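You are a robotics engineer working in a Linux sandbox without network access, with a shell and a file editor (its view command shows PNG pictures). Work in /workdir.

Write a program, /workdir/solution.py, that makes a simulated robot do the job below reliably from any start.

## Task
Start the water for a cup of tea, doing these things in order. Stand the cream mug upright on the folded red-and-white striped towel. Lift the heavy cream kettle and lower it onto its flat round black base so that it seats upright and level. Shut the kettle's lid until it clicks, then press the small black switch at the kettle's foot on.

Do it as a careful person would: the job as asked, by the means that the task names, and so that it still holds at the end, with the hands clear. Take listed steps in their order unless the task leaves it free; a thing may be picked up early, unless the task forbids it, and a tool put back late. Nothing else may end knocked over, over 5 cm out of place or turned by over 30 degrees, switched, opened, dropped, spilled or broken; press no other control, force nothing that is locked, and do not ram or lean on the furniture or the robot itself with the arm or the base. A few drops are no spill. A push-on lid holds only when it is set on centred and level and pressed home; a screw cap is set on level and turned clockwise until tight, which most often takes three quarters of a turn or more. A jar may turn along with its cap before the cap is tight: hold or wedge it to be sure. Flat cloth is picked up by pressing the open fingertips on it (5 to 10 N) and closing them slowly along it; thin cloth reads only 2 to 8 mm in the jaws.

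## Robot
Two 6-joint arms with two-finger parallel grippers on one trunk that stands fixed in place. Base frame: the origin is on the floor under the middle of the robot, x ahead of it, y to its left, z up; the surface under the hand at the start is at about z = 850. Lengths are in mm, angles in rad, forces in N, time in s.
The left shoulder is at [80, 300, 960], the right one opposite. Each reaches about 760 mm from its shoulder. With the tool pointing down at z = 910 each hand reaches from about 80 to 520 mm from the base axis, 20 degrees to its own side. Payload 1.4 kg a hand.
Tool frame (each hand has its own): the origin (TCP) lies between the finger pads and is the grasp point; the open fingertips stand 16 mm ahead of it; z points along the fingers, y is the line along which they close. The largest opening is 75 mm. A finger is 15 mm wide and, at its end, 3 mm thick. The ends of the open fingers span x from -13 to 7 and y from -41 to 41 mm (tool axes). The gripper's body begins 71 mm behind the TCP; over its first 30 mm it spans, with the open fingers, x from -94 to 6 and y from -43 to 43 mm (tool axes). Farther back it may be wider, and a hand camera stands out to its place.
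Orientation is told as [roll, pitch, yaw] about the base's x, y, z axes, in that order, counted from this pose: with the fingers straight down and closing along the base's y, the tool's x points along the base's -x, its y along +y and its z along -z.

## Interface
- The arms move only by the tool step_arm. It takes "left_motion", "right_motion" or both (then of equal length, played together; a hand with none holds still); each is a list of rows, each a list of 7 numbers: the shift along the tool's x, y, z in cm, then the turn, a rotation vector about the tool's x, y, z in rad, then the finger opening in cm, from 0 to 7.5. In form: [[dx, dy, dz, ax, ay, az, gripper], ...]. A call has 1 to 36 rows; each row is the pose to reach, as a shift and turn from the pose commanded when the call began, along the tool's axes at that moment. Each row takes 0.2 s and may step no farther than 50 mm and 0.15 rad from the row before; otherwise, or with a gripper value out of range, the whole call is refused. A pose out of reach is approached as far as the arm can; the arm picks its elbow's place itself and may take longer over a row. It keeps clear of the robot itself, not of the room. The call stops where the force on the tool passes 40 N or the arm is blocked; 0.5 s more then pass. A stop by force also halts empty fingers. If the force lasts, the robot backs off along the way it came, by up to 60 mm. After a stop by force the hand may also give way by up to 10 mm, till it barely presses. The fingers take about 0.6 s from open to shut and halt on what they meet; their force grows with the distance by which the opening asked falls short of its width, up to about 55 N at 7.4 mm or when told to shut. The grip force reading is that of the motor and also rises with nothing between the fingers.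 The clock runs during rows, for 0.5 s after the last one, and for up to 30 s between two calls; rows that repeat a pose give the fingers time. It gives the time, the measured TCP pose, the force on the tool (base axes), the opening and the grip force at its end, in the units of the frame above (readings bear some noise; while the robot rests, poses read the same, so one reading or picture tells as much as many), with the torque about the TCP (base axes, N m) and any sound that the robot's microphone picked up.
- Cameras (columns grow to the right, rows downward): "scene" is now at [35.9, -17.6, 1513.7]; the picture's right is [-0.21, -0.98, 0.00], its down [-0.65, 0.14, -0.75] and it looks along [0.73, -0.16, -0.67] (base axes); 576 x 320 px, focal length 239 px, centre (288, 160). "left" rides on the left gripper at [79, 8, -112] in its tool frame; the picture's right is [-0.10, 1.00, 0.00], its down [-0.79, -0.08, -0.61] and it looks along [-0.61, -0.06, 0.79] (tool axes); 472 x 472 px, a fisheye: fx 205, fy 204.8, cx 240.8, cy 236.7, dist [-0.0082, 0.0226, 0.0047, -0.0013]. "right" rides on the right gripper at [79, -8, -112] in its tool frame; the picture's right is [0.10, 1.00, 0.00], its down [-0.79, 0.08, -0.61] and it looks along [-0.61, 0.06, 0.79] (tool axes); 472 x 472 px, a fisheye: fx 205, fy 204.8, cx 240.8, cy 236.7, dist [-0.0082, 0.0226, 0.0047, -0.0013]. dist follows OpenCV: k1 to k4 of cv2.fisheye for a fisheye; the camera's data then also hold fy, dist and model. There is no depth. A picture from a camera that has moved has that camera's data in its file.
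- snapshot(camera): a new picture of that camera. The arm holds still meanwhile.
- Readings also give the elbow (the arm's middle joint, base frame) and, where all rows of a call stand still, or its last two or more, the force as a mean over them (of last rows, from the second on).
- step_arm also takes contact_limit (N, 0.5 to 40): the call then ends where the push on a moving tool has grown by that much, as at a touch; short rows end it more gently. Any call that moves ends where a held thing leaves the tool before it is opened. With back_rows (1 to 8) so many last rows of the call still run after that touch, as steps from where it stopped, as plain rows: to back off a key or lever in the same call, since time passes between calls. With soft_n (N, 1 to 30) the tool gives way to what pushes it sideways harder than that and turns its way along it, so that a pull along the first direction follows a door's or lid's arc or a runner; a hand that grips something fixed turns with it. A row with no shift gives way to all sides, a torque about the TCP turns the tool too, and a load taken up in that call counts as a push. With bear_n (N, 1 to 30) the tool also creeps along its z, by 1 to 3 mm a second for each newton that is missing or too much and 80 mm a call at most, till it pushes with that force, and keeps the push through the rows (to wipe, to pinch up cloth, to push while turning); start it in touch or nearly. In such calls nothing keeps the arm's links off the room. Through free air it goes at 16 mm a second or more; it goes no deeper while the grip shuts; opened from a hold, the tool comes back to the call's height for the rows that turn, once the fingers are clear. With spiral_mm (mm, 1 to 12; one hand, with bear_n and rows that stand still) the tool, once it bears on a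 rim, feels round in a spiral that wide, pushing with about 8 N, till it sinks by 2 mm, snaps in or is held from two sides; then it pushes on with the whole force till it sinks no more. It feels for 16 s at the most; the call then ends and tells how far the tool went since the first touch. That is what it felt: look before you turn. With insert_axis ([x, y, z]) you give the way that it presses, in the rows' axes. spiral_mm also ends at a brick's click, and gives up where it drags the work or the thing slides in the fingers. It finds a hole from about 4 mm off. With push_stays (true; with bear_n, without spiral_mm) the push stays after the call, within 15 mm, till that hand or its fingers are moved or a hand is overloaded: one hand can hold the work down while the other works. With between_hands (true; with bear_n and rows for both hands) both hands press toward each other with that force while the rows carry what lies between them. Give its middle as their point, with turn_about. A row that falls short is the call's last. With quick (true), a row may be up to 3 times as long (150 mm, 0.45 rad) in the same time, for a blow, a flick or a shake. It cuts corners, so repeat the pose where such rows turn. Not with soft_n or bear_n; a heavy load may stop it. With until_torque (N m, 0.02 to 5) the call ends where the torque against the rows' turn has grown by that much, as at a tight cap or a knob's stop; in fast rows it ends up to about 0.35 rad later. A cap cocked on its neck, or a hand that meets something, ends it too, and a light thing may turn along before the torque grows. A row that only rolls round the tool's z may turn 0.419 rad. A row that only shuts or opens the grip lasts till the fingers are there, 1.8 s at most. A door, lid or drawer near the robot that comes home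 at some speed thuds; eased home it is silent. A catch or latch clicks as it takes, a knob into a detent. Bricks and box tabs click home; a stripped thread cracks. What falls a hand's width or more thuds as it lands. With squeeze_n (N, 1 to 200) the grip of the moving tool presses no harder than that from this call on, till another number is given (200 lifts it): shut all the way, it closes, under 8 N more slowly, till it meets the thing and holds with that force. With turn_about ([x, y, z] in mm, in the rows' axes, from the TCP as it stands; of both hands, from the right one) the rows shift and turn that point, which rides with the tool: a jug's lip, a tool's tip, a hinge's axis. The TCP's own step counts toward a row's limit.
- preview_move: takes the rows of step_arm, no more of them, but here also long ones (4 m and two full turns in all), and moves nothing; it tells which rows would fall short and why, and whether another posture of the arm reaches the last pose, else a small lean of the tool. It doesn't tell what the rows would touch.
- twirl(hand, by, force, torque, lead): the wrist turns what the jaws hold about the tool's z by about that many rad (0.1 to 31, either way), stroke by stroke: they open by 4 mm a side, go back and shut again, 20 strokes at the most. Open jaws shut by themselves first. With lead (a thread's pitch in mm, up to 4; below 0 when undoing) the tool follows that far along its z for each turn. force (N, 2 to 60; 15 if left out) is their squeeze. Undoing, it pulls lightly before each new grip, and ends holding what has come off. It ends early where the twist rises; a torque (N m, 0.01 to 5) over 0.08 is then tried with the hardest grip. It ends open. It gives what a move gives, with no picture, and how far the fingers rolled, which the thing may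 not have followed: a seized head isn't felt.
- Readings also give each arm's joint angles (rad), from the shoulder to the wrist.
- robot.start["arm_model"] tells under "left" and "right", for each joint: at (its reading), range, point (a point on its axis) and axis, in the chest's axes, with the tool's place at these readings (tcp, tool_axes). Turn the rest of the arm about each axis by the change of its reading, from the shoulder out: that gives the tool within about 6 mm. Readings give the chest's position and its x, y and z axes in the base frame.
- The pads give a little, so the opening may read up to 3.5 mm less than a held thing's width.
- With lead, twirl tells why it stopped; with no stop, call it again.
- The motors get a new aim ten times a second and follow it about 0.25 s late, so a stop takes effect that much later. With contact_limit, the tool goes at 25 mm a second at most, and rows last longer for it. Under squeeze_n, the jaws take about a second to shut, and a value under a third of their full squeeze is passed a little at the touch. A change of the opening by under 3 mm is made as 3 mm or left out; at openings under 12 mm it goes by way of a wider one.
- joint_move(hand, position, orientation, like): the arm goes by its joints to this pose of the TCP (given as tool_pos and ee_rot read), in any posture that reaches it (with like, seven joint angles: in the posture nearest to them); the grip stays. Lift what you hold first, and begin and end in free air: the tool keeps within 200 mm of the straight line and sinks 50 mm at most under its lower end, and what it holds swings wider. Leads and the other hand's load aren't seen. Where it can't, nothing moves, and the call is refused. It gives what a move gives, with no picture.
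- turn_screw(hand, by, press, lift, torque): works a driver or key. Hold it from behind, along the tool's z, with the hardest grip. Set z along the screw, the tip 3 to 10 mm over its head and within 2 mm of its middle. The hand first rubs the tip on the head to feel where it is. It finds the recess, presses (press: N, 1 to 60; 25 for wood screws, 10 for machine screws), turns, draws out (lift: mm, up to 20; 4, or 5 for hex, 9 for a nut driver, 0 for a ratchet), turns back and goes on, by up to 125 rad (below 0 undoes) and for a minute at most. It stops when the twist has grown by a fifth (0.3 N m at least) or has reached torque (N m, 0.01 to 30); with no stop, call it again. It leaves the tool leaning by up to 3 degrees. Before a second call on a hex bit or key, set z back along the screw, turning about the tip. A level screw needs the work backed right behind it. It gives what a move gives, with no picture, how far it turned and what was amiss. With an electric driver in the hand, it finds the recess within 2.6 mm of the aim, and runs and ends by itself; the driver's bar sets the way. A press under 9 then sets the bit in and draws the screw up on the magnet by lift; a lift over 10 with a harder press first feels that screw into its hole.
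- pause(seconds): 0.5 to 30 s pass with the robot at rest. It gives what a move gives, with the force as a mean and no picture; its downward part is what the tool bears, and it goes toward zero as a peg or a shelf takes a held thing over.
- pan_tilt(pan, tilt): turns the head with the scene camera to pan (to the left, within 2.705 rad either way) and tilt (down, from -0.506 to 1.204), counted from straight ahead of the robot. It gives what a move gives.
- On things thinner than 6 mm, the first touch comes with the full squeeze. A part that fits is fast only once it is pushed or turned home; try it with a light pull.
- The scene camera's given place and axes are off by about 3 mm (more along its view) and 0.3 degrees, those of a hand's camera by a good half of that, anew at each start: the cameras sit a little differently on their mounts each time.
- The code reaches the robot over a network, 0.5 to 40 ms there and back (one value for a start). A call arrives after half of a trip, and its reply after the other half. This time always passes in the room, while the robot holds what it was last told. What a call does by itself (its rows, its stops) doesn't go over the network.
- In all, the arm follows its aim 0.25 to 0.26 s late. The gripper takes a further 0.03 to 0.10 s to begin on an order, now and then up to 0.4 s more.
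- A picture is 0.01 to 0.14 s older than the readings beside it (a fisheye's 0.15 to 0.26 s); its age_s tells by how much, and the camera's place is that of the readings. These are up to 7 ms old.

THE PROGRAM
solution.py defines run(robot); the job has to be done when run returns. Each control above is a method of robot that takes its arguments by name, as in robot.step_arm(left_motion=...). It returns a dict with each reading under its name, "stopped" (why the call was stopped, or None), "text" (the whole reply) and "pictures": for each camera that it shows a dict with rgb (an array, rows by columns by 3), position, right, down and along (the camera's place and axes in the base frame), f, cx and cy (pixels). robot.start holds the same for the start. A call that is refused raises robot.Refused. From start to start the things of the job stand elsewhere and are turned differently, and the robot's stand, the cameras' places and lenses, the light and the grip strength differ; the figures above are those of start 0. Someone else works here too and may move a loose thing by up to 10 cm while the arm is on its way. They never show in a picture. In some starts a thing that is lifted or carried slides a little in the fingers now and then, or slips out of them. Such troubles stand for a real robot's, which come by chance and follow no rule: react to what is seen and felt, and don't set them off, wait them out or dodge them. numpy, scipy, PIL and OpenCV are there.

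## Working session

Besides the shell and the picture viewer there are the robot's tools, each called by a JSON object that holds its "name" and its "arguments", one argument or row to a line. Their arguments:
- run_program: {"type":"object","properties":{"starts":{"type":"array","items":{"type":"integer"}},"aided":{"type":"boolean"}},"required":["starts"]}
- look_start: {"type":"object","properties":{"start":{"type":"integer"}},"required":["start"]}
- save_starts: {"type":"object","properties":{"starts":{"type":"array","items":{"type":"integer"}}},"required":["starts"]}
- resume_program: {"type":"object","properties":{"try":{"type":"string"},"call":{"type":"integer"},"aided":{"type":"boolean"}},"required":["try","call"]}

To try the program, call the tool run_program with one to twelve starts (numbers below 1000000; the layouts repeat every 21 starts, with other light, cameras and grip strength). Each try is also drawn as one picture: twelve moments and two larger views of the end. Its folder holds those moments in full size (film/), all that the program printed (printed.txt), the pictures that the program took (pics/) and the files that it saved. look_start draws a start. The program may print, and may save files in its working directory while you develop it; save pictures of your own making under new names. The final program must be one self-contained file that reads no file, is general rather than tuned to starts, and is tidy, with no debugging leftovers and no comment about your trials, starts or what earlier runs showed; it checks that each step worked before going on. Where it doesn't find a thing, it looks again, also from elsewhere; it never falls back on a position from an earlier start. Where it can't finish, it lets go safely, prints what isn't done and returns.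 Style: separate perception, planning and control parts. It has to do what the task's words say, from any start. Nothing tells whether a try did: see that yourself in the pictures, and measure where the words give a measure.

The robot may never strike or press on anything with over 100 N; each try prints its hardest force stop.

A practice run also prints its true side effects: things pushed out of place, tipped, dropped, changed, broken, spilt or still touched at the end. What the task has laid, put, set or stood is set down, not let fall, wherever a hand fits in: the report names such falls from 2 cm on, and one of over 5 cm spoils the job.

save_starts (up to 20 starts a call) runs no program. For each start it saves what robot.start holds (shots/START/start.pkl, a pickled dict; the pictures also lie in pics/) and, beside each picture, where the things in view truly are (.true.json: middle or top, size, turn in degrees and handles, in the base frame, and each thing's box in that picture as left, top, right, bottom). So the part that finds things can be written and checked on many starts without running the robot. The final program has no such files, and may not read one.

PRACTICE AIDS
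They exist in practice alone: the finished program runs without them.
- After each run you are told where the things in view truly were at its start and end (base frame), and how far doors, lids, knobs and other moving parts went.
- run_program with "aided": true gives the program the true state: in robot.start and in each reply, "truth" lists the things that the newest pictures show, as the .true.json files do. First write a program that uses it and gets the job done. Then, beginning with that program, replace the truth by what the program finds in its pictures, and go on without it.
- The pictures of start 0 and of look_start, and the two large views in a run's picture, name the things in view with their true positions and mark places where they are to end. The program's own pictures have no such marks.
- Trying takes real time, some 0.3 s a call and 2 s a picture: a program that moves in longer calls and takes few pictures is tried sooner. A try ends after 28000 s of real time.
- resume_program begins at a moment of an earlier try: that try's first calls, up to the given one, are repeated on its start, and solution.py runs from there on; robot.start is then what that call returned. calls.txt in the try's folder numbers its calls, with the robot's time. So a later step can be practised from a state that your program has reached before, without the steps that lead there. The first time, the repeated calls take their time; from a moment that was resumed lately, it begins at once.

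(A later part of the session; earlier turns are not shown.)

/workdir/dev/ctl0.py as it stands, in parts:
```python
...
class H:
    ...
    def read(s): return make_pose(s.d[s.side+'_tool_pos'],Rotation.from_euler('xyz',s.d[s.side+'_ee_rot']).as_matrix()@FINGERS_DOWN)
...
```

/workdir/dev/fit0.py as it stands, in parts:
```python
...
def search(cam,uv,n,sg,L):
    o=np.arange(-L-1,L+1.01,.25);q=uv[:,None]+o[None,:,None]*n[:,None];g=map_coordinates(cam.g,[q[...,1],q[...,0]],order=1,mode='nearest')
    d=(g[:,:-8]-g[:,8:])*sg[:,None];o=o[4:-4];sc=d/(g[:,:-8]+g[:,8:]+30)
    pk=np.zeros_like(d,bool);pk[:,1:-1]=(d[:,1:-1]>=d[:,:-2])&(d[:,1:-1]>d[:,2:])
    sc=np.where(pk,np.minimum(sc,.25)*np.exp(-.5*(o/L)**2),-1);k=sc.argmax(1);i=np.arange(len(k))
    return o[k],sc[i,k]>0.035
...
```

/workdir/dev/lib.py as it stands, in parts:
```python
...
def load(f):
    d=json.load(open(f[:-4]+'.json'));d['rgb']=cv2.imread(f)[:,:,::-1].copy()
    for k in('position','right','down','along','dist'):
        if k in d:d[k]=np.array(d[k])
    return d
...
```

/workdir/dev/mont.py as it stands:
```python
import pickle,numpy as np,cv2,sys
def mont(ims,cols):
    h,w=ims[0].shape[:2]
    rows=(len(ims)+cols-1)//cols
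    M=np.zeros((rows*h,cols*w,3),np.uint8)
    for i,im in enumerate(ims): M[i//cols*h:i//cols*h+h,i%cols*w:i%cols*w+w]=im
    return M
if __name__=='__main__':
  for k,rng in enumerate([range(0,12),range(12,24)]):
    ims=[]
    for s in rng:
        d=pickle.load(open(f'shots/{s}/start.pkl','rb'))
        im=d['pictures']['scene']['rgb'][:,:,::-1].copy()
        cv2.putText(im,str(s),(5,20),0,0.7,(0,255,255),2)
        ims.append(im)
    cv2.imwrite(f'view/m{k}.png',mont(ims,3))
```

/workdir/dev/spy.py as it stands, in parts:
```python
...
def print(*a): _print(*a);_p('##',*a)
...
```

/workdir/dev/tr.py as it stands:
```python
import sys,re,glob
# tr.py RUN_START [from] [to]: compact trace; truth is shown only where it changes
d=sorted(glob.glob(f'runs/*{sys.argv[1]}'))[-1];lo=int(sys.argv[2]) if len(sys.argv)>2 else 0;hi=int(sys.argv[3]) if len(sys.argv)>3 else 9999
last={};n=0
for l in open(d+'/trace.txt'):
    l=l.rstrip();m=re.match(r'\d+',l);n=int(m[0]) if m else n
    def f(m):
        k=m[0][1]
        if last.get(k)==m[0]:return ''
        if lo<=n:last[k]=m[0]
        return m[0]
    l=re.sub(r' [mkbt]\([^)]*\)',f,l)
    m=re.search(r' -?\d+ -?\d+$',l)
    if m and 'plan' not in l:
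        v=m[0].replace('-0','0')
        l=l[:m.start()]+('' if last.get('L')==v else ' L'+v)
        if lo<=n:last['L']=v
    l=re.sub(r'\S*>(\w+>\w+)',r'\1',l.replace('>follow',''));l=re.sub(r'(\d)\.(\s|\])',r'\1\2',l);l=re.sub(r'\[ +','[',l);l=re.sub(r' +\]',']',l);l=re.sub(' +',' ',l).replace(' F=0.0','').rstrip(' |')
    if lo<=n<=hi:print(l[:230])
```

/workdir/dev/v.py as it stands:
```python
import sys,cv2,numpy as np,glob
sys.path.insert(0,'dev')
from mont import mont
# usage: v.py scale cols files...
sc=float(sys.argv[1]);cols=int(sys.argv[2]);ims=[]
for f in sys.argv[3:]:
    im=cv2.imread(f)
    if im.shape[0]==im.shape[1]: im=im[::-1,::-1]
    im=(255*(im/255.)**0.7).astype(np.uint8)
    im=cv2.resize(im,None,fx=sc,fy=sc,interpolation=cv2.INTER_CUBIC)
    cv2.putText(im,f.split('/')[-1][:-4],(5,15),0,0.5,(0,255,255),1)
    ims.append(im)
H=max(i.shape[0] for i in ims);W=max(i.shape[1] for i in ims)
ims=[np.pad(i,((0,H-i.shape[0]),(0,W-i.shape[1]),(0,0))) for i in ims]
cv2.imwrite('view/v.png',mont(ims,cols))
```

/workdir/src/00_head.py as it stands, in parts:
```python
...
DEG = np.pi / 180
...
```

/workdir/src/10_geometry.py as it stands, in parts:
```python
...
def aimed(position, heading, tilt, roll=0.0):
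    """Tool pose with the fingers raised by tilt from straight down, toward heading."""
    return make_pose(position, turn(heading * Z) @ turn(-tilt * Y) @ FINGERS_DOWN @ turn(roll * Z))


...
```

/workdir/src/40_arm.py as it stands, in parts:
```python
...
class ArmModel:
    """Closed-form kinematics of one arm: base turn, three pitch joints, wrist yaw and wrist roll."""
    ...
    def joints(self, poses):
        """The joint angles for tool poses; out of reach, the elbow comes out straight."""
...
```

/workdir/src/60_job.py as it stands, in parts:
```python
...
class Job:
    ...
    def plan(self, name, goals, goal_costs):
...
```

View /workdir/view/v.png

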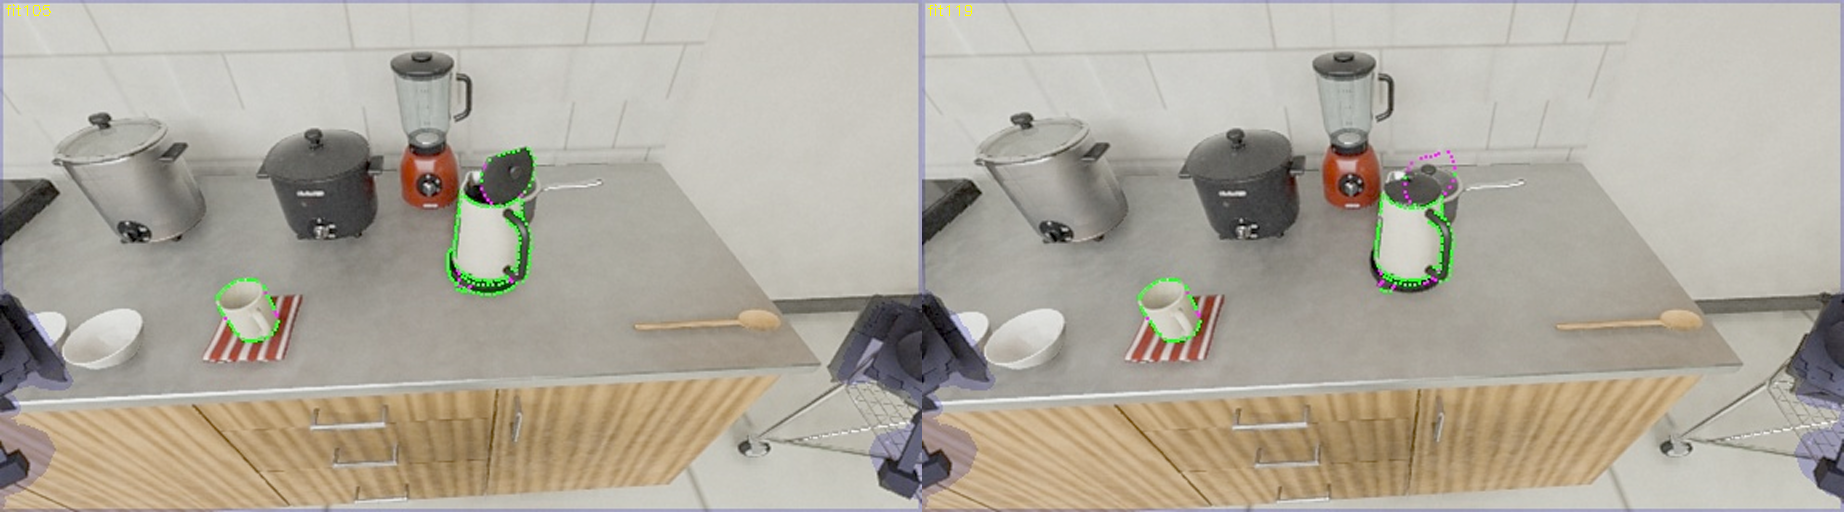

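```bash
cd /workdir && python3 dev/tr.py _start2 0 16 | cut -c1-200 | grep -vE "press|travel"; python3 dev/tr.py _start2 36 135 | cut -c1-230 | grep -vE "press|travel|withdraw"
```

```text
1 3s l10 stand_back>withdraw p=[398 300 1016] off=[-0.2 -0.9 1.5][0.1 0.3 0.2] w=75.0 m(467,-126,850 y81 t0) k(725,-23,850 y-94 t0) b(625,-341) t(527,173) L 82 0
2 5s r10 stand_back>withdraw p=[394 -297 1016] off=[-0.4 0.3 1.3][-0.1 0 -0.1] w=75.0
6 survey base(630,-338,850 y0 t0.0) towel(522,176,850 y60 t0.0) kettle(729,-18,850 y-94 t0.0) mug(472,-123,850 y83 t0.0) b62/62 k147/161 m61/67
 plan mug left lift tilt 45 phi 45 goal [522 176 867] 113
8 align left True err [-5 8.7 -10.2][-2.5 2 2.9] mug(472,-124,850 y83 t0.0) b47/52 k134/147 m57/67
9 24s l11 approach>settle p=[437 -135 984] off=[1.1 -0.7 3.2][-0.2 -0.5 0.3] w=36.0 m(488,-193,850 y80 t0)
10 align left False err [-5 8.7 -10.2][-2.5 2 2.9] mug(472,-124,850 y83 t0.0) b15/39 k107/117 m2/68
## Trouble before the mug stands on the towel: the left hand's camera doesn't show the mug where it was.
11 27s l8 stand_back>withdraw p=[397 -84 1046] off=[-1.7 1.1 -4.6][0.7 0.3 -0.1] w=36.0
13 survey base(630,-338,850 y0 t0.0) towel(522,176,850 y60 t0.0) kettle(729,-18,850 y-94 t0.0) mug(493,-190,850 y82 t0.0) b61/62 k147/161 m63/67
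 plan mug right lift tilt 35 phi 105 goal [443 -140 850] 82
15 align right True err [1.7 0.4 6.1][2.8 -2.3 -0.6] mug(493,-190,850 y81 t0.0) b62/62 k103/115 m60/66
16 42s r11 approach>settle p=[481 -227 980] off=[1.3 -0.3 -0.2][0.3 -0 0.2] w=36.0
39 survey base(630,-338,850 y0 t0.0) towel(522,176,850 y60 t0.0) kettle(729,-18,850 y-94 t0.0) mug(443,-140,850 y82 t0.0) b62/62 k147/161 m58/67
 plan mug left lift tilt 45 phi 45 goal [522 176 867] 112
41 align left True err [-5.7 9.1 -9.8][-2.7 1.9 2.7] mug(446,-140,850 y81 t0.0) b49/51 k119/136 m61/68
42 84s l11 approach>settle p=[410 -151 981] off=[-0.3 -1.1 0.4][-0.2 -0.3 0.1] w=36.0
43 align left True err [-3.6 7.3 -10][-2.6 1.9 2.8] mug(447,-140,850 y83 t0.0) b30/34 k82/96 m58/68
44 85s l3 take_hold>settle p=[411 -152 981] off=[-1 -0.8 -0.5][-0.1 0 -0.1] w=36.0
45 88s l10 take_hold>settle p=[423 -164 929] off=[-0.2 1.3 -2.3][0.3 0.1 0.3] w=36.0
46 align left True err [-3.2 7.8 -10][-2.3 2.3 3] mug(447,-139,850 y84 t0.0) b1/27 k74/93 m45/62
47 90s l6 take_hold>set_opening p=[423 -164 929] off=[-0.2 1.3 -2.1][0.3 0.2 0.3] w=8.0 m(443,-143,850 y78 t1)
48 inhand True mug(449,-140,850 y81 t0.4) slide [2.4 -0.9 0.3][0 -0.4 -2.3] m47/58
49 92s l4 place_mug>lift p=[424 -164 930] off=[0.4 0.1 0.8][0 -0.1 0] F=2.4 w=8.0 m(443,-143,850 y78 t0)
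50 94s l8 place_mug>lift p=[424 -164 947] off=[0.2 -0.5 -0.6][0 -0.1 -0.1] F=3.0 w=7.9 m(443,-144,865 y78 t1)
51 95s l2 bring>settle p=[422 -163 943] off=[-2.2 1.2 -4.5][0.4 0.6 0] F=3.0 w=7.9 m(441,-141,860 y78 t1)
52 96s l2 bring>settle p=[423 -163 948] off=[-0.6 1.4 0.6][0.2 0.4 -0] F=3.2 w=7.9 m(442,-142,865 y78 t1)
53 inhand True mug(448,-140,868 y78 t0.6) slide [-0.1 -1.1 -1.3][-0.8 -0.4 -2.9] m51/58
54 102s l28 place_mug>carry p=[517 141 965] off=[2.6 -1.4 2.7][0.2 -0.8 -0.2] F=3.2 w=7.8 m(525,166,885 y111 t1)
55 103s l2 bring>settle p=[514 143 962] off=[-0.3 -0.2 0.2][0.2 -0.1 -0] F=3.2 w=7.8 m(521,167,883 y112 t1)
58 inhand True mug(523,176,882 y111 t1.4) slide [1.1 0.2 -0.3][-0.1 -1.3 -1] m44/58
59 104s l3 bring>settle p=[516 142 962] off=[-0.1 0.1 0.6][0 -0.2 0.1] F=3.2 w=7.8 m(521,168,883 y113 t2)
60 107s l9 place_mug>set_down p=[518 140 948] off=[1.9 -2.4 4.6][-0.3 -0.7 -0.1] F=3.2 w=7.8 m(524,166,869 y113 t1)
61 108s l5 place_mug>set_down p=[516 141 944] off=[0.1 -0.9 0.3][-0.1 -0.1 -0.3] w=7.8 m(522,167,866 y113 t1)
62 109s l2 place_mug>let_go p=[516 141 944] off=[0.1 -0.7 0.2][0 0.1 -0] w=7.8 m(523,167,866 y113 t2)
63 111s l6 let_go>set_opening p=[516 141 943] off=[0.2 -0.6 -0.3][0.1 0.2 0] w=35.8 m(522,166,867 y112 t0)
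67 survey base(630,-338,850 y0 t0.0) towel(522,176,850 y60 t0.0) kettle(729,-18,850 y-94 t0.0) mug(522,170,867 y114 t0.0) b62/62 k148/161 m58/67
 plan kettle right lift tilt 70 phi -88 goal [630 -338 867] -105
69 align left True err [-2.2 3.8 -4.9][-3.1 3.9 2.3] kettle(729,-18,850 y-95 t0.0) b62/62 k109/121 m36/50
71 align right True err [0.2 4.5 7.2][2.8 -2.4 0.3] kettle(730,-19,850 y-94 t0.0) b31/35 k116/139
72 138s r12 approach>settle p=[661 -141 935] off=[-0.2 1.1 1.5][0.2 -0.1 -0.1] w=47.5
73 align right True err [-1.2 6.9 6][2.6 -2.4 -0.1] kettle(730,-19,850 y-93 t0.0) b20/24 k80/103
74 139s r2 take_hold>settle p=[661 -141 933] off=[-0.7 1.4 -0.6][0.1 -0 -0.2] w=47.5
75 142s r15 take_hold>settle p=[741 -143 937] off=[-0.7 0.8 3.4][0.2 -0.5 -0.1] w=47.5 k(731,-25,850 y-89 t0)
76 143s r2 take_hold>settle p=[743 -143 936] off=[0.6 0.9 2.5][0.1 -0.2 0.3] w=47.5 k(732,-25,850 y-88 t0)
77 align right True err [-2.4 7.1 4.7][2.4 -3.2 0] kettle(731,-19,850 y-85 t0.0) k45/60
78 145s r7 take_hold>settle p=[760 -144 933] off=[-0.4 -3 -0.4][-0.3 0.2 -0.4] w=47.4 k(739,-26,850 y-82 t0)
79 147s r2 take_hold>settle p=[761 -140 935] off=[0.6 1.5 1.6][0.2 -0.3 0.4] w=47.5 k(740,-26,850 y-82 t0)
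80 149s r6 take_hold>set_opening p=[763 -145 936] off=[2.4 -4.1 3.1][-2.2 -0.8 -0] w=22.4 k(740,-25,850 y-82 t0)
81 inhand True kettle(737,-18,849 y-80 t0.7) slide [6 1.2 -1.2][-0.1 0.7 4.7] k33/57
82 152s r13 seat_kettle>lift p=[768 -146 943] off=[5 -0.6 6.5][0.4 -1.2 -0.3] F=11.2 w=22.4 k(743,-23,850 y-81 t0)
83 155s r11 seat_kettle>lift p=[762 -146 953] off=[-0.2 -1 -10][0.3 0.9 -0.2] F=14.0 w=22.4 k(737,-23,856 y-81 t2)
84 156s r2 bring>settle p=[755 -148 942] off=[-6.6 -2.3 -21.7][-1.9 3.3 0.4] F=14.0 w=22.3 stopped in row 2 (right hand): the arm was blocked; the comm k(736,-21,849 y-83 t2)
 lag 236.0 36 [0.2 -8.6 -7.1 -17.7 2.8 -9] q [14 69 30 17 -8 3] F [-0.4, -2.7, -0.4] [0.18, -0.46, 0.41]
## Trouble before the kettle sits on its base: the right arm was stopped: stopped in row 2 (right hand): the arm was blocked; the commanded pose is now the measured one.
85 157s r2 abandon>let_go p=[759 -144 938] off=[3.9 3.6 -3.9][1 -1.3 0.4] w=22.2 k(739,-20,850 y-83 t1)
86 159s r6 let_go>set_opening p=[760 -144 943] off=[5 3.3 1.2][1.6 -1.8 0.1] w=48.2 k(739,-20,850 y-82 t0)
92 survey base(630,-338,850 y0 t0.0) towel(522,176,850 y52 t0.0) kettle(737,-18,849 y-80 t0.7) mug(522,170,867 y114 t0.0) b62/62 k124/161 m58/67
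 plan kettle right slide tilt 76 phi -88 goal [687 -68 850] -80
94 align right True err [-6.7 2.6 8.8][2.9 -1.5 -0] kettle(737,-18,849 y-81 t0.7) b7/20 k111/138
95 187s r12 approach>settle p=[699 -152 941] off=[-0.2 -0.6 0.4][0.3 0.3 0.1] w=48.2
96 align right True err [-7.2 2 5.9][2.6 -1.2 0] kettle(738,-17,849 y-82 t0.7) b5/6 k82/105
97 188s r2 take_hold>settle p=[699 -153 939] off=[-0 -1.6 -1.4][0.2 0 0] w=48.2
98 192s r15 take_hold>settle p=[779 -143 943] off=[1.2 -6.1 3.5][0.1 0 -0.6] w=48.2 k(743,-20,850 y-79 t0)
99 193s r2 take_hold>settle p=[777 -136 934] off=[-0.4 0.6 -6][-0 0.2 0.1] w=48.2 k(742,-20,850 y-78 t0)
100 194s r2 take_hold>settle p=[777 -138 939] off=[-0.2 -0.9 -1][0 0.2 -0] w=48.2
101 align right True err [-8.2 4 6.3][1.9 -2.5 0.2] kettle(739,-19,849 y-80 t0.7) k34/56
102 195s r3 take_hold>settle p=[772 -139 905] off=[-7.4 -0.8 -33.8][-0.8 3.8 -0.2] w=48.3 k(743,-20,850 y-78 t0)
103 196s r2 take_hold>settle p=[773 -140 905] off=[-6.3 -1.9 -34.2][-0.8 3.8 -0] w=48.3
104 197s r2 take_hold>settle p=[772 -140 903] off=[-6.9 -1.7 -35.9][-1 4.3 0] w=48.3
105 198s r2 take_hold>settle p=[773 -140 903] off=[-6.6 -2.3 -36.5][-1 4.4 0.1] w=48.3
106 200s r6 take_hold>set_opening p=[779 -145 909] off=[-0.8 -7.3 -30.5][0.5 2.2 -1.1] w=28.0 k(743,-18,850 y-77 t1)
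107 inhand True kettle(742,-15,848 y-75 t0.5) slide [3.5 4.3 -0.4][-0.4 -0.5 5.2] k35/54
108 203s r12 seat_kettle>slide p=[784 -146 917] off=[5.7 -0.6 8.3][1.4 -2 0.1] F=3.5 w=25.4 k(747,-16,849 y-77 t1)
## Trouble before the kettle sits on its base: there is no clear way for the kettle.
109 205s r5 abandon>let_go p=[784 -146 915] off=[-0.4 0.1 -2.2][0 0.1 0] w=25.4 k(746,-16,849 y-77 t1)
110 207s r6 let_go>set_opening p=[784 -146 914] off=[-0.4 -0.2 -2.9][0 0.4 0] w=48.4 k(746,-18,850 y-76 t0)
114 survey base(630,-338,850 y0 t0.0) towel(522,176,850 y52 t0.0) kettle(742,-15,848 y-75 t0.5) mug(522,170,867 y114 t0.0) b62/62 k117/161 m58/67
 plan kettle right slide tilt 82 phi -88 goal [642 -15 850] -75
116 align right True err [-10 3.8 6.9][2.3 -1.7 0.4] kettle(743,-15,848 y-75 t0.5) b4/10 k117/142
117 228s r12 approach>settle p=[725 -150 941] off=[3.5 1 -9.5][-0.6 1.4 0.3] w=48.4
118 229s r2 approach>settle p=[721 -150 935] off=[-1.2 0.5 -15.7][-0.4 1.6 0] w=48.4
119 230s r2 approach>settle p=[722 -150 948] off=[-0.4 1 -1.8][-0 0.3 0.3] w=48.4
120 align right True err [-11.3 4.4 4.5][2.5 -1.1 0.8] kettle(743,-15,848 y-76 t0.5) k82/109
121 231s r2 take_hold>settle p=[720 -151 950] off=[1 -0.3 0][-0.1 -0 -0.1] w=48.4
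122 235s r15 take_hold>settle p=[786 -133 923] off=[-4.5 -3.4 -26][-0.9 3.6 -0.1] w=48.4
123 236s r2 take_hold>settle p=[786 -131 923] off=[-4.7 -1.9 -26.4][-0.9 3.4 0.1] w=48.4
124 237s r2 take_hold>settle p=[786 -133 921] off=[-4.9 -3.3 -28][-1 3.9 0.2] w=48.4
125 238s r2 take_hold>settle p=[786 -131 922] off=[-4.7 -2 -27.1][-0.9 3.5 -0] w=48.4
126 align right True err [-10.2 2.8 7.7][3 -2.4 0.7] kettle(742,-14,848 y-77 t0.5) k37/57
127 239s r3 take_hold>settle p=[787 -133 925] off=[-2.1 -4.1 -24.2][-1.4 2.3 0.1] w=48.4
128 240s r2 take_hold>settle p=[787 -132 926] off=[-2.5 -3 -23.4][-1.2 1.9 0.1] w=48.4
129 241s r2 take_hold>settle p=[787 -132 925] off=[-2.2 -3.9 -24.4][-1.3 2.2 0] w=48.4
130 242s r2 take_hold>settle p=[787 -133 925] off=[-2.2 -4.2 -24.6][-1.2 2.2 0] w=48.4
131 244s r6 take_hold>set_opening p=[789 -136 926] off=[-1 -7.8 -23.7][-2.4 1.7 -1.3] w=20.0 k(748,-8,850 y-78 t0)
132 inhand True kettle(744,-19,850 y-77 t1.0) slide [1.9 -5.4 1.5][-0.5 -0.3 -0.2] k38/49
133 252s r36 seat_kettle>slide p=[789 -136 931] off=[-0 0.4 5][-0.4 -0.7 -0.4] F=3.5 w=19.9 k(747,-6,850 y-78 t0)
134 254s r7 seat_kettle>slide p=[788 -137 930] off=[-0.1 -0.5 4.6][-0.3 -0.4 -0.5] F=3.5 w=19.9
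## Trouble before the kettle sits on its base: there is no clear way for the kettle.
135 256s r6 abandon>let_go p=[788 -136 930] off=[-0 0.8 -0.8][-0.2 0 -0] w=19.9 k(748,-6,850 y-78 t0)
```

```bash
cd /workdir && cat dev/lib.py | head -30; cat > /tmp/a.py <<'E'
import pickle,glob,numpy as np
exec(''.join(open(f).read() for f in sorted(glob.glob('src/*.py'))))
np.set_printoptions(suppress=True,precision=1)
s=pickle.load(open('shots/2/start.pkl','rb'))
a=ArmModel(s,'right');print(np.degrees(s['arm_model']['right']['range']),a.straight/DEG,a.upper,a.fore,a.link,a.hub,a.offset)
for p,t,h in (((779+8,-138-4,939-6),76+2.5,12),((777+7,-138-2,939-6),76+1.2,10),((790+11,-130-4,949-5),83,16),((722+10,-150-4,950-7),83.7,17)):
    print(np.degrees(a.joints(aimed(p,h*DEG,(t-2*(t-76 if t<80 else t-82))*DEG))))
E
python3 /tmp/a.py; sed -n 100,104p runs/024_start2/calls.txt | cut -c1-400
```

```text
import glob,json,pickle,time,sys,os,re
sys.path.insert(0,'/workdir/dev')
from mont import mont
exec(compile(''.join(open(f).read() for f in sorted(glob.glob('/workdir/src/*.py'))),'all','exec'))
def load(f):
    d=json.load(open(f[:-4]+'.json'));d['rgb']=cv2.imread(f)[:,:,::-1].copy()
    for k in('position','right','down','along','dist'):
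        if k in d:d[k]=np.array(d[k])
    return d
def truth_things(tr):
    T={}
    for t in tr:
        n=t['name']
        if 'centre' not in t: continue
        c=np.array(t['centre']);y=t.get('yaw',0)*DEG
        if n=='mug':T['mug']=Thing('mug',Mug(),upright(*(c-polar(19.,y))[:2],t['foot_top_z'][0],y))
        if n=='kettle':T['kettle']=Thing('kettle',Kettle(),upright(*(c-polar(31.5,y))[:2],t['foot_top_z'][0],y))
        if n=='kettle base':T['base']=Thing('base',Base(),upright(c[0],c[1],850.,0))
    return T
def start_truth(s):
    tr=[]
    for c in('scene','left','right'):tr+=json.load(open(f'/workdir/shots/{s%21}/pics/000_{c}.true.json'))['things']
    T=truth_things(tr);tw=[t for t in tr if 'towel' in t['name']][0]
    return T,np.array(tw['centre']),tw['yaw']*DEG,tr
def draw(pic,things,sc=1.5,hiders=()):
    im=(255*(pic.rgb[:,:,::-1]/255)**.7);im[pic.clear==0]*=(1,.75,.75);im=cv2.resize(im.astype(np.uint8),None,fx=sc,fy=sc,interpolation=cv2.INTER_CUBIC)
    for c in contours_of(pic,things,hiders):
        if not len(c):continue
        o,f=c.find_edges(2.5)
        for q,k in zip(c.pixels,f&(abs(o)<=1.3)):
[[-148.  173.]
 [ -88.  118.]
 [   0.    0.]
 [   2.  175.]
 [ -88.   88.]
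 [   2.  178.]
 [-118.  118.]] 13.760144618901343 263.9947537357514 252.24898414067002 73.97979040864816 [ -44.    -0.  -166.3] 20.000249998437518
[12.3 74.2 26.9  5.3 -0.3 -0.1]
[13.1 70.7 35.1 -0.6 -3.  -0.8]
[11.7 76.8 25.9 -3.7  4.2  0.7]
[ 10.9  51.4  75.2 -26.8   6.1   1. ]
100 193.6 s step_arm
101 193.7 s snapshot
102 195.1 s step_arm
103 196.2 s step_arm
104 197.2 s step_arm
```

```bash
cd /workdir && cat > dev/t_nudge.py <<'E'
import re,sys,glob,numpy as np
for d in sys.argv[1:]:
    L=open(d+'/trace.txt').read().split('\n');plan=None;seq=[]
    for l in L:
        if 'plan kettle' in l: plan=l.strip();seq=[]
        m=re.search(r' k\((-?\d+),(-?\d+),(\d+) y(-?\d+) t([\d.]+)',l)
        if plan and m and ('take_hold>settle' in l or 'set_opening' in l):
            x,y,z,a,t=map(float,m.groups());p=re.search(r'p=\[([^\]]*)\]',l)[1]
            seq.append((np.array(list(map(float,p.split()))),np.array([x+124.6*np.cos(np.radians(a)),y+124.6*np.sin(np.radians(a))])))
        if plan and 'inhand' in l:
            m=re.search(r'kettle\((-?\d+),(-?\d+),(\d+) y(-?\d+)',l);x,y,z,a=map(float,m.groups())
            h=np.array([x+124.6*np.cos(np.radians(a)),y+124.6*np.sin(np.radians(a))]);u=(seq[-1][0]-seq[0][0])[:2];u/=np.linalg.norm(u)
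            print(d[5:],plan[12:46],'pushed',round((seq[-2][1]-seq[0][1])@u),'tcp past handle (fit)',round((seq[-1][0][:2]-h)@u),'tcp height',seq[-1][0][2]-z);plan=None
E
python3 dev/t_nudge.py runs/023* runs/024*; for s in 4 6 7; do python3 dev/tr.py _start$s | grep -E "inhand \w+ kettle" | head -3 | cut -c1-150; done
```

```text
023_start0 right lift tilt 70 phi -88 goal [  pushed 23 tcp past handle (fit) 12 tcp height 85.0
023_start3 right slide tilt 70 phi -30 goal [ pushed 0 tcp past handle (fit) 16 tcp height 80.0
023_start3 right lift tilt 70 phi -78 goal [  pushed 14 tcp past handle (fit) 12 tcp height 85.0
024_start1 left slide tilt 70 phi -60 goal [6 pushed 0 tcp past handle (fit) 21 tcp height 80.0
024_start1 left lift tilt 70 phi -78 goal [71 pushed 17 tcp past handle (fit) 8 tcp height 81.0
024_start2 right lift tilt 70 phi -88 goal [  pushed 41 tcp past handle (fit) 5 tcp height 87.0
024_start2 right slide tilt 76 phi -88 goal [ pushed 13 tcp past handle (fit) 4 tcp height 61.0
024_start2 right slide tilt 82 phi -88 goal [ pushed 0 tcp past handle (fit) 18 tcp height 76.0
024_start4 left lift tilt 76 phi -100 goal [6 pushed 43 tcp past handle (fit) 3 tcp height 92.0
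024_start6 right lift tilt 70 phi -88 goal [  pushed 21 tcp past handle (fit) 14 tcp height 84.0
024_start7 right lift tilt 70 phi -78 goal [  pushed 13 tcp past handle (fit) 11 tcp height 86.0
50 inhand True kettle(654,203,850 y-68 t0.6) slide [4 -1.6 0.4][-0.5 0.2 8.5] k20/39
55 inhand True kettle(654,208,875 y-66 t1.2) slide [1.1 0.5 -1.4][-0.6 0.6 1.1] k26/41
60 inhand True kettle(651,207,872 y-77 t1.5) slide [1.1 -0.2 1.7][0.9 -1.1 -0.6] k29/39
46 inhand True kettle(635,-70,851 y-85 t0.3) slide [2.2 -1 0.9][0.2 0.2 1.7] k31/49
50 inhand True kettle(638,-67,876 y-86 t0.2) slide [4.4 1.4 -1.6][-0.5 -0.3 -1.2] k35/51
53 inhand True kettle(636,-73,870 y-84 t0.9) slide [1.1 0.2 0][0 -0.4 -0.4] k35/51
99 inhand True kettle(720,-73,850 y-100 t0.1) slide [3.9 1.1 0.1][-0.1 0.1 2.1] k44/59
103 inhand True kettle(721,-72,881 y-100 t0.6) slide [-0.3 0.2 -0][0 0 0] k46/59
106 inhand True kettle(717,-75,870 y-98 t1.6) slide [-0.1 -0 -0.1][-0 0.1 0.1] k47/59
```

```bash
cd /workdir && python3 dev/tr.py _start5 6 36 | cut -c1-200 | grep -vE "press|travel|withdraw"; python3 dev/tr.py _start7 6 60 | cut -c1-170 | grep -E "align|plan|##"
```

```text
6 survey base(695,-124,850 y0 t0.0) towel(566,404,850 y0 t0.0) kettle(614,180,850 y-71 t0.0) mug(493,-118,850 y80 t0.0) b58/62 k156/161 m63/67 | m(492,-119,850 y78 t0) k(616,179,850 y-72 t0) b(697,-12
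 plan mug left lift tilt 45 phi 45 goal [566 404 867] 125
8 align left True err [-7.9 9.8 -16.4][-1.4 3.6 2] mug(490,-119,850 y78 t0.0) b56/62 k29/29 m57/67
9 24s l10 approach>settle p=[455 -125 984] off=[0.9 1.1 2.8][-0.2 -0.4 0.4] w=35.9 m(504,-198,850 y69 t0)
10 align left False err [-7.9 9.8 -16.4][-1.4 3.6 2] mug(490,-119,850 y78 t0.0) b46/50 m0/68
## Trouble before the mug stands on the towel: the left hand's camera doesn't show the mug where it was.
14 survey base(695,-124,850 y0 t0.0) towel(566,404,850 y0 t0.0) kettle(614,180,850 y-71 t0.0) mug(505,-198,850 y71 t0.0) b61/62 k156/161 m62/67
 plan mug right lift tilt 35 phi 120 goal [455 -98 850] 71
16 align right True err [3.2 -4.1 -10.3][0.7 3.1 0.8] mug(505,-197,850 y70 t0.0) b36/38 k139/177 m50/61
17 44s r10 approach>settle p=[494 -235 977] off=[-0.5 -0.6 -2.9][-0.1 0.3 0.1] w=35.9
18 align right True err [4.4 -4 -9.8][0.5 3.1 1] mug(506,-196,850 y70 t0.0) b28/34 k120/142 m43/53
19 45s r2 take_hold>settle p=[491 -235 975] off=[-4.7 -1.5 -5.1][-0.4 1 0] w=35.9
20 46s r2 take_hold>settle p=[498 -233 982] off=[2 0.8 2.1][0.2 -0.5 -0] w=35.9
21 49s r10 take_hold>settle p=[516 -229 931] off=[2.4 1.1 0.6][0.2 -0.5 0.2] w=35.9
22 align right True err [5.1 -4 -9.8][0.5 3.1 0.8] mug(506,-196,850 y70 t0.0) b12/26 k111/142 m35/46
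23 51s r6 take_hold>set_opening p=[516 -230 931] off=[2.2 0.7 0.6][0 -0.4 0.3] w=6.5 m(506,-196,850 y67 t1)
24 inhand True mug(507,-194,852 y74 t0.6) slide [1.3 2.4 1.6][0.6 0.1 3.9] m34/46
25 53s r4 place_mug>lift p=[517 -229 932] off=[1.2 0 1][-0 -0.1 0] F=2.4 w=6.5
26 55s r8 place_mug>lift p=[518 -229 950] off=[2.1 -0.1 0.6][-0.1 -0.2 0] F=3.0 w=6.5 m(507,-195,867 y67 t1)
27 56s r2 bring>settle p=[518 -228 953] off=[1.7 0.7 3.5][0 -0.5 0.2] F=3.0 w=6.5 m(507,-195,870 y67 t1)
28 inhand True mug(509,-193,873 y74 t1.3) slide [-0.3 0.1 0.1][0.9 -0.4 0.2] m34/45
29 58s r11 place_mug>carry p=[465 -132 951] off=[1.9 0.4 1.6][0.4 -0.5 0.1] F=3.0 w=6.0 m(458,-104,865 y63 t3)
30 59s r2 bring>settle p=[464 -132 950] off=[1.1 0.5 -0.2][0.3 -0.2 -0] F=3.0 w=6.0 m(457,-104,864 y63 t3)
31 inhand True mug(461,-96,869 y71 t2.4) slide [4.6 1.5 -0.7][0.3 -2.1 0.1] m41/45
32 61s r3 bring>settle p=[463 -133 945] off=[1.1 0.1 0][0.2 -0.1 -0.3] F=3.0 w=6.0 m(453,-104,861 y63 t1)
33 63s r9 place_mug>set_down p=[464 -132 933] off=[2.7 2 6.2][0.4 -0.5 0.1] F=3.0 w=6.0 m(455,-103,850 y63 t1)
34 64s r5 place_mug>set_down p=[464 -132 932] off=[2 1.8 5.2][0.3 -0.5 0.2] w=6.0
35 66s r2 place_mug>let_go p=[462 -131 933] off=[-1.3 0.4 1.2][-0.2 0.2 0.3] w=6.0 m(453,-103,850 y63 t1)
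36 67s r6 let_go>set_opening p=[464 -132 934] off=[0.4 -0.3 2.7][-0.1 -0 0.2] w=35.9 m(454,-103,850 y63 t0)
 plan mug right lift tilt 35 phi 45 goal [440 -105 850] 144
8 align right True err [-1.4 -0.4 -5.1][2.3 1.1 -3.4] mug(440,-254,850 y145 t0.0) b55/58 k74/88 m57/68
11 align right True err [-1.5 -0.2 -5.7][2.3 1.2 -3.3] mug(439,-254,850 y144 t0.0) b61/62 k45/55 m54/65
14 align right True err [-1.1 -0.3 -5.1][2.2 1.1 -3.4] mug(439,-253,850 y143 t0.0) b53/54 k14/16 m41/61
 plan mug left lift tilt 45 phi 0 goal [582 160 867] 170
35 align left True err [2.6 2.2 0.9][4.4 -0.1 -1.5] mug(443,-108,850 y138 t0.0) b62/62 k120/128 m49/51
37 align left True err [3.1 1.1 1][4.4 -0.2 -1.9] mug(444,-108,850 y139 t0.0) b36/47 k104/114 m45/52
40 align left False err [3.1 1.1 1][4.4 -0.2 -1.9] mug(444,-108,850 y139 t0.0) b1/18 k83/98 m23/43
## Trouble before the mug stands on the towel: the mug is not between the fingers.
 plan mug left lift tilt 45 phi 0 goal [582 160 867] 169
46 align left True err [2.4 3.7 0.1][4.4 -0.3 -1.7] mug(443,-108,850 y138 t0.0) b62/62 k111/120 m49/51
48 align left True err [3 1.5 0][4.4 -0.1 -1.9] mug(444,-108,850 y139 t0.0) b37/46 k100/113 m45/52
51 align left False err [3 1.5 0][4.4 -0.1 -1.9] mug(444,-108,850 y139 t0.0) b0/18 k84/99 m23/42
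## Trouble before the mug stands on the towel: the mug is not between the fingers.
 plan mug left lift tilt 45 phi 0 goal [582 160 867] 169
57 align left True err [2.2 4.2 -0][4.3 -0 -1.7] mug(443,-108,850 y138 t0.0) b62/62 k116/124 m49/51
59 align left True err [2.5 1.6 0.3][4.4 -0.2 -2] mug(444,-107,850 y139 t0.0) b36/47 k102/114 m47/52
```

View /workdir/runs/024_start5/film.png

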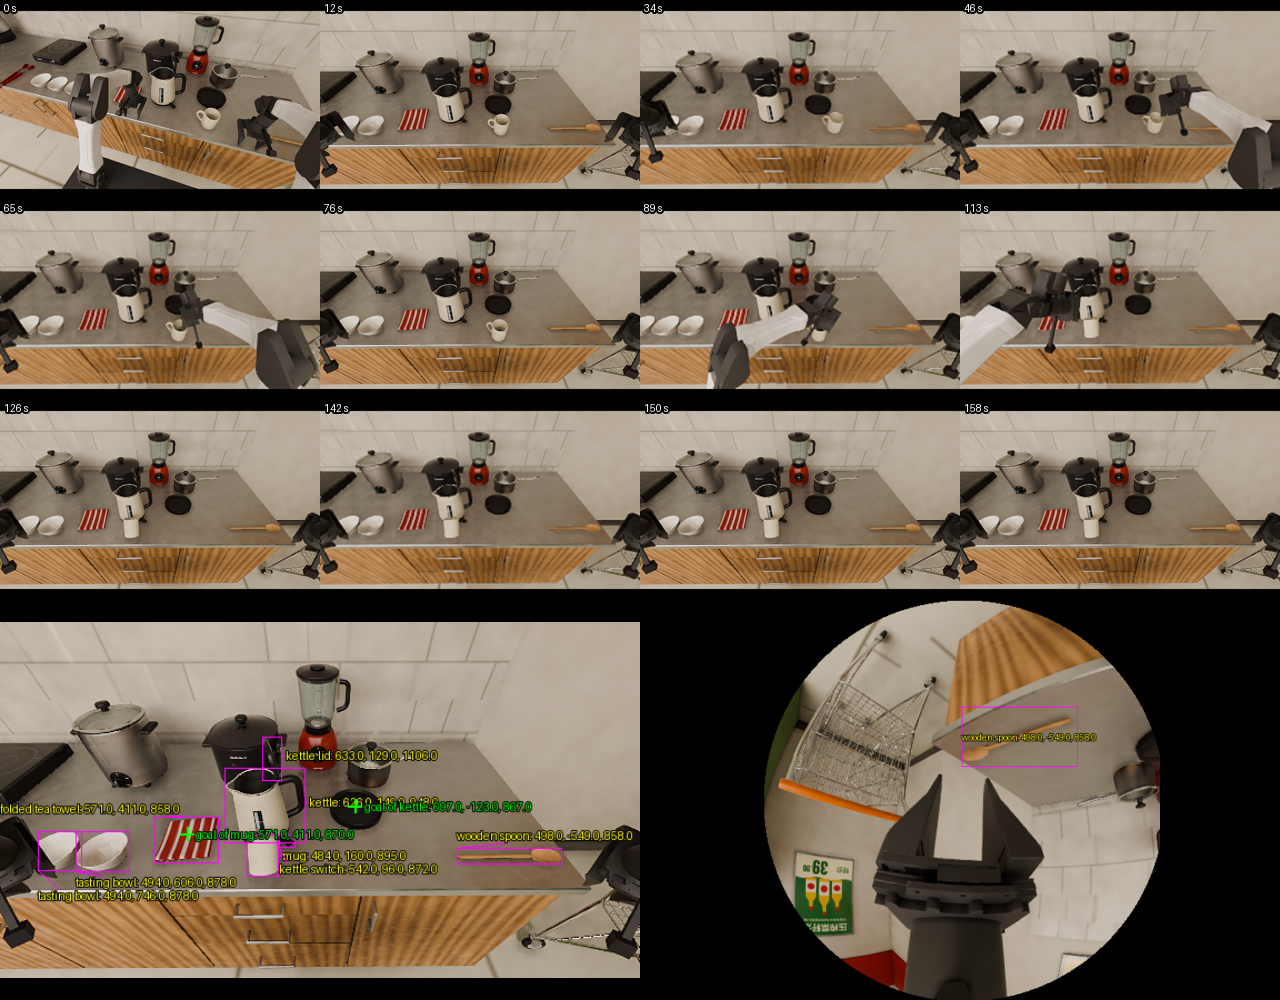

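```bash
cd /workdir && python3 dev/tr.py _start5 39 62 | cut -c1-230 | grep -vE "press|travel"; python3 dev/v.py 1.3 3 runs/024_start5/fit05[0-7].jpg runs/024_start7/fit040.jpg; ls runs/024_start5/fit05*
```

```text
40 survey base(695,-124,850 y0 t0.0) towel(566,404,850 y0 t0.0) kettle(614,180,850 y-71 t0.0) mug(454,-103,850 y65 t0.0) b60/62 k156/161 m62/66
 plan mug left lift tilt 45 phi 75 goal [566 404 867] 110
42 align left True err [-7.2 10.1 -17.2][-1.1 3.4 1.6] mug(454,-103,850 y63 t0.0) b47/54 k68/68 m64/68
43 87s l11 approach>settle p=[421 -122 982] off=[-0.4 -1.7 0.6][-0.2 0 0.3] w=35.9
44 align left True err [-7.5 8.3 -16.1][-1.3 3.4 1.8] mug(453,-103,850 y62 t0.0) b33/45 k22/22 m61/68
45 88s l2 take_hold>settle p=[418 -119 974] off=[-1.8 0.6 -6.6][0.8 0.4 -0.1] w=35.9
46 89s l2 take_hold>settle p=[421 -122 985] off=[1.5 -2.4 3.8][-0.5 -0.5 0] w=35.9
47 90s l2 take_hold>settle p=[419 -118 982] off=[-0.2 2.1 0.8][0.2 0.4 -0.2] w=35.9
48 92s l10 take_hold>settle p=[433 -132 933] off=[0.2 -0 1.9][-0.1 0.2 -0.1] w=35.9
49 align left True err [-7 9 -17.3][-1.3 3.8 1.8] mug(453,-104,850 y61 t0.0) b13/42 k4/4 m47/62
50 95s l6 take_hold>set_opening p=[436 -131 933] off=[2.1 0.9 2.8][-0.2 -0.2 0.1] w=8.1 m(460,-107,849 y54 t1)
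51 inhand True mug(459,-109,851 y52 t0.7) slide [6.1 -5.1 1.2][-0.7 -0.2 -8.8] m44/58
52 96s l4 place_mug>lift p=[437 -131 936] off=[1.2 0.1 3.3][-0.3 -0.4 -0.1] F=2.4 w=8.1 m(460,-108,848 y54 t2)
53 98s l8 place_mug>lift p=[435 -132 950] off=[-0.9 0.1 -1.2][0.1 0.1 -0.2] F=3.0 w=8.1 m(460,-108,864 y54 t2)
54 99s l2 bring>settle p=[436 -132 952] off=[0.2 -0.2 1.4][-0 -0 0.1] F=3.0 w=8.1 m(461,-108,866 y54 t2)
55 inhand True mug(459,-110,870 y52 t1.3) slide [-0.2 -1.6 -1][-1.3 -0.2 -0.2] m46/58
56 106s l36 place_mug>carry p=[453 179 974] off=[-121.3 -193.5 10.2][-0.4 -4.5 -22.9] F=3.0 w=0.0 stopped in row 27 (left hand): the held thing left the tool; m(466,154,818 y19 t40)
 lag 154.0 15 [20.6 9.6 -11.9 3.2 -3.5 -4.1] q [-22 -2 116 14 10 6] F [-1.1, 0.7, -0.9] [0.01, 0.01, 0.02]
## Trouble before the mug stands on the towel: the left arm was stopped: stopped in row 27 (left hand): the held thing left the tool; the commanded pose is now the measured one.
57 106s l2 abandon>let_go p=[453 179 974] off=[-0.1 0.3 0.1][-0.1 -0 0.1] w=0.0
58 108s l6 let_go>set_opening p=[453 179 974] off=[-0.2 -0.1 0][-0.1 -0 0] w=35.9
59 111s l10 let_go>withdraw p=[437 183 1023] off=[-2.8 1.2 -1.1][0 -0.2 -0.2] w=35.9
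60 113s l8 let_go>withdraw p=[377 192 1094] off=[-1.4 0.7 0][0.2 0.1 -0.2] w=35.9
runs/024_start5/fit051.jpg
runs/024_start5/fit055.jpg
```

View /workdir/view/v.png

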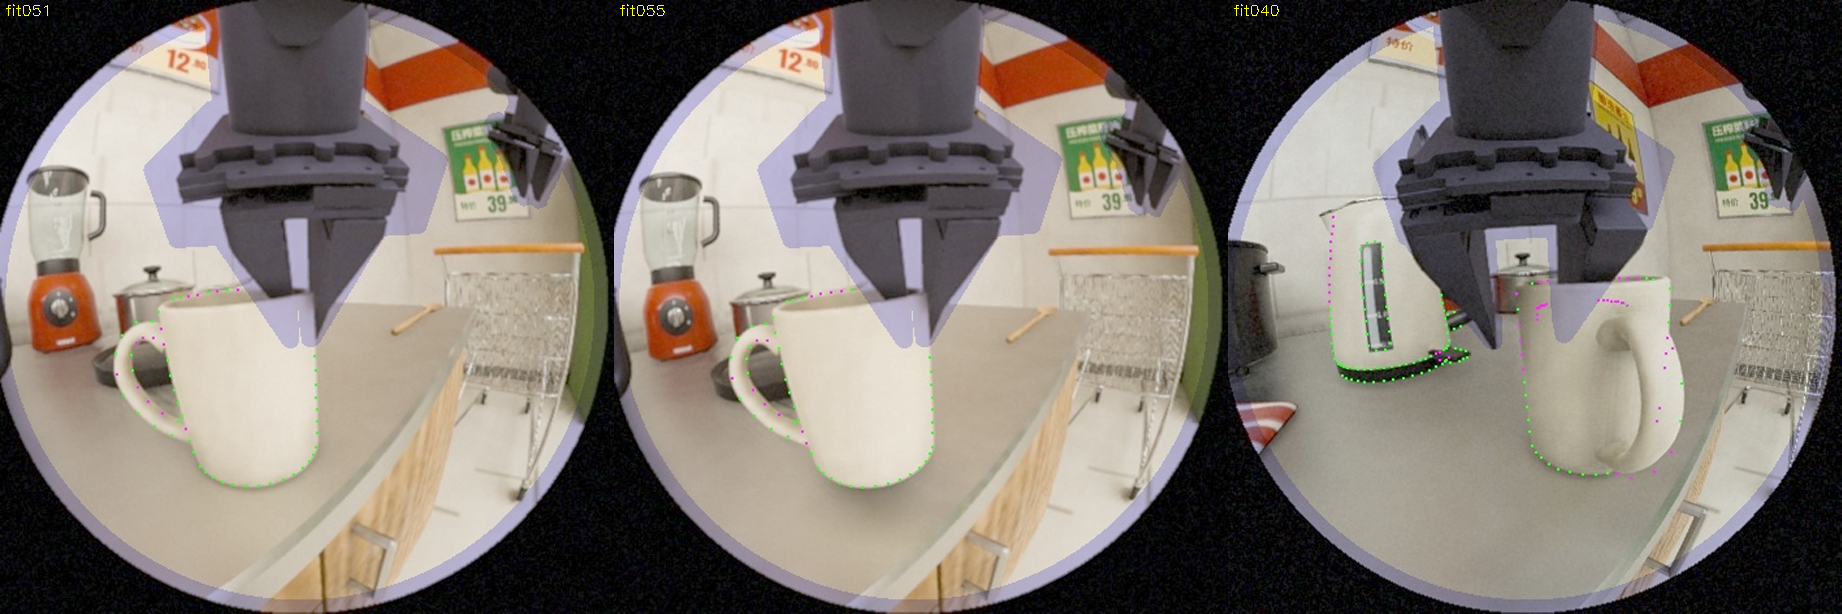

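```bash
cd /workdir && cat > dev/x_slip.py <<'E'
import numpy as np,time
from scipy.spatial.transform import Rotation
def run(robot):
    r=robot.start;R=Rotation.from_euler('xyz',r['left_ee_rot']).as_matrix()@np.diag([-1.,1,-1]);last=[None]
    def show(tag,r):
        m=[t for t in r.get('truth',[]) if t['name']=='mug']
        s=f"{m[0]['centre']} y{m[0]['yaw']} t{m[0]['tilt']}" if m else str(list(r))[:200]
        s+=f" w{r.get('left_width')} g{r.get('left_gripper_force')} {r.get('left_tool_pos')} {r.get('stopped') or ''} {r.get('heard','')}"
        print(tag,r.get('time_s'),s)
    show('s',r)
    for k in range(16):
        d=R.T@np.array([-.15,1.,0])
        r=robot.step_arm(left_motion=[[*d,0,0,0,0]]);show('m',r)
        if r['left_width']<2: break
    for k in range(2): show('p',robot.pause(seconds=0.5))
E
cp dev/x_slip.py solution.py
```

```text
(no output)
```

{"name": "resume_program", "arguments": {
  "try": "024_start5",
  "call": 55,
  "aided": true
}}

```text
start 5: the program ran to its end; ended at 113 s after 18 calls; force stops 0; side effects: mug is still touched; picture: runs/025_start5/film.png
truly, at the start (base frame, mm): mug middle [496.0, -100.0, 897.0], turned 78.0 degrees; folded tea towel middle [571.0, 411.0, 858.0], turned -84.0 degrees; kettle middle [626.0, 149.0, 948.0], turned -72.0 degrees; kettle base top [697.0, -123.0, 867.0], turned 0.0 degrees; kettle lid middle [633.0, 129.0, 1106.0], turned to 81.9 degrees (shut 0.0, open 82.0); kettle switch middle [542.0, 96.0, 872.0], turned to -0.0 degrees (shut 0.0, open 14.0); tasting counter fifth bay top drawer middle [562.0, 180.0, 706.0], slid to -0.0 (shut 0.0, open 336.0); wooden spoon middle [498.0, -549.0, 858.0], turned -90.0 degrees; tasting bowl middle [494.0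, 606.0, 878.0], turned 0.0 degrees; kettle base middle [697.0, -123.0, 861.0], turned -90.0 degrees; rice cooker heat dial middle [778.0, 272.0, 902.0], turned to 210.0 degrees (shut 210.0, open 0.0); tasting counter fifth bay middle drawer middle [555.0, 180.0, 501.0], slid to 0.0 (shut 0.0, open 336.0); tasting counter sixth door middle [429.0, -414.0, 461.0], turned to 0.0 degrees (shut 0.0, open 92.0)
truly, at the end (base frame, mm): mug middle [446.0, 57.0, 899.0], turned 45.0 degrees; folded tea towel middle [571.0, 411.0, 858.0], turned -84.0 degrees; kettle middle [626.0, 149.0, 948.0], turned -72.0 degrees; kettle base top [697.0, -123.0, 867.0], turned 0.0 degrees; kettle lid middle [633.0, 129.0, 1106.0], turned to 81.9 degrees (shut 0.0, open 82.0); wooden spoon middle [498.0, -549.0, 858.0], turned -90.0 degrees; tasting counter fifth bay top drawer middle [562.0, 180.0, 706.0], slid to -0.0 (shut 0.0, open 336.0); kettle base middle [697.0, -123.0, 861.0], turned -90.0 degrees
truly, parts that move: kettle lid turns from 0 (shut) to 82 (open) degrees: 81.9 at the start, 81.9 to 81.9 on the way, 81.9 at the end; kettle switch turns from 0 (shut) to 14 (open) degrees: -0 at the start, -0 to -0 on the way, -0 at the end; tasting counter fifth bay top drawer slides from 0 (shut) to 336 (open) mm: -0 at the start, -0 to -0 on the way, -0 at the end; rice cooker heat dial turns from 210 (shut) to 0 (open) degrees: 210 at the start, 210 to 210 on the way, 210 at the end; tasting counter fifth bay middle drawer slides from 0 (shut) to 336 (open) mm: 0 at the start, 0 to 0 on the way, 0 at the end; tasting counter sixth door turns from 0 (shut) to 92 (open) degrees: 0 at the start, 0 to 0 on the way, 0 at the end
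s 99.1 [472.0, -93.0, 915.0] y54.0 t2 w8.1 g58.5 [433.9, -143.5, 969.4]  
m 99.8 [465.0, -85.0, 898.0] y54.0 t1 w8.1 g59.0 [430.5, -135.4, 952.1]  
m 100.6 [463.0, -77.0, 903.0] y54.0 t1 w8.1 g58.8 [428.5, -126.3, 957.6]  
m 101.3 [461.0, -71.0, 898.0] y55.0 t4 w9.9 g0.1 [429.4, -120.0, 965.6]  
m 102.0 [469.0, -64.0, 899.0] y45.0 t3 w6.0 g59.2 [428.6, -110.4, 964.3]  
m 102.7 [467.0, -54.0, 899.0] y45.0 t3 w6.0 g59.4 [426.3, -101.0, 963.9]  
m 103.5 [466.0, -44.0, 899.0] y45.0 t4 w6.0 g59.4 [425.9, -90.4, 964.1]  
m 104.2 [464.0, -35.0, 899.0] y45.0 t3 w6.0 g59.0 [424.3, -80.8, 963.7]  
m 104.9 [462.0, -25.0, 899.0] y45.0 t4 w6.0 g59.2 [422.1, -70.7, 963.7]  
m 105.6 [460.0, -13.0, 899.0] y45.0 t4 w6.0 g58.6 [420.6, -58.8, 963.6]  
m 106.4 [456.0, -3.0, 899.0] y45.0 t4 w6.0 g59.3 [417.6, -49.2, 963.4]  
m 107.1 [455.0, 7.0, 899.0] y45.0 t4 w6.0 g59.1 [416.1, -38.6, 963.4]  
m 107.8 [453.0, 17.0, 899.0] y45.0 t4 w6.0 g59.3 [414.6, -28.9, 963.0]  
m 108.5 [451.0, 27.0, 899.0] y45.0 t4 w6.0 g59.1 [412.5, -18.2, 962.9]  
m 109.3 [449.0, 37.0, 899.0] y45.0 t4 w6.0 g59.0 [411.0, -7.7, 962.4]  
m 110.0 [448.0, 47.0, 899.0] y45.0 t4 w6.0 g59.3 [409.6, 1.9, 962.5]  
m 110.7 [446.0, 57.0, 899.0] y45.0 t4 w6.0 g59.2 [407.8, 12.5, 962.2]  
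p 111.7 [446.0, 57.0, 899.0] y45.0 t4 w6.0 g59.3 [407.8, 12.5, 962.1]  
p 112.8 [446.0, 57.0, 899.0] y45.0 t4 w6.0 g59.1 [407.8, 12.5, 962.1]
```

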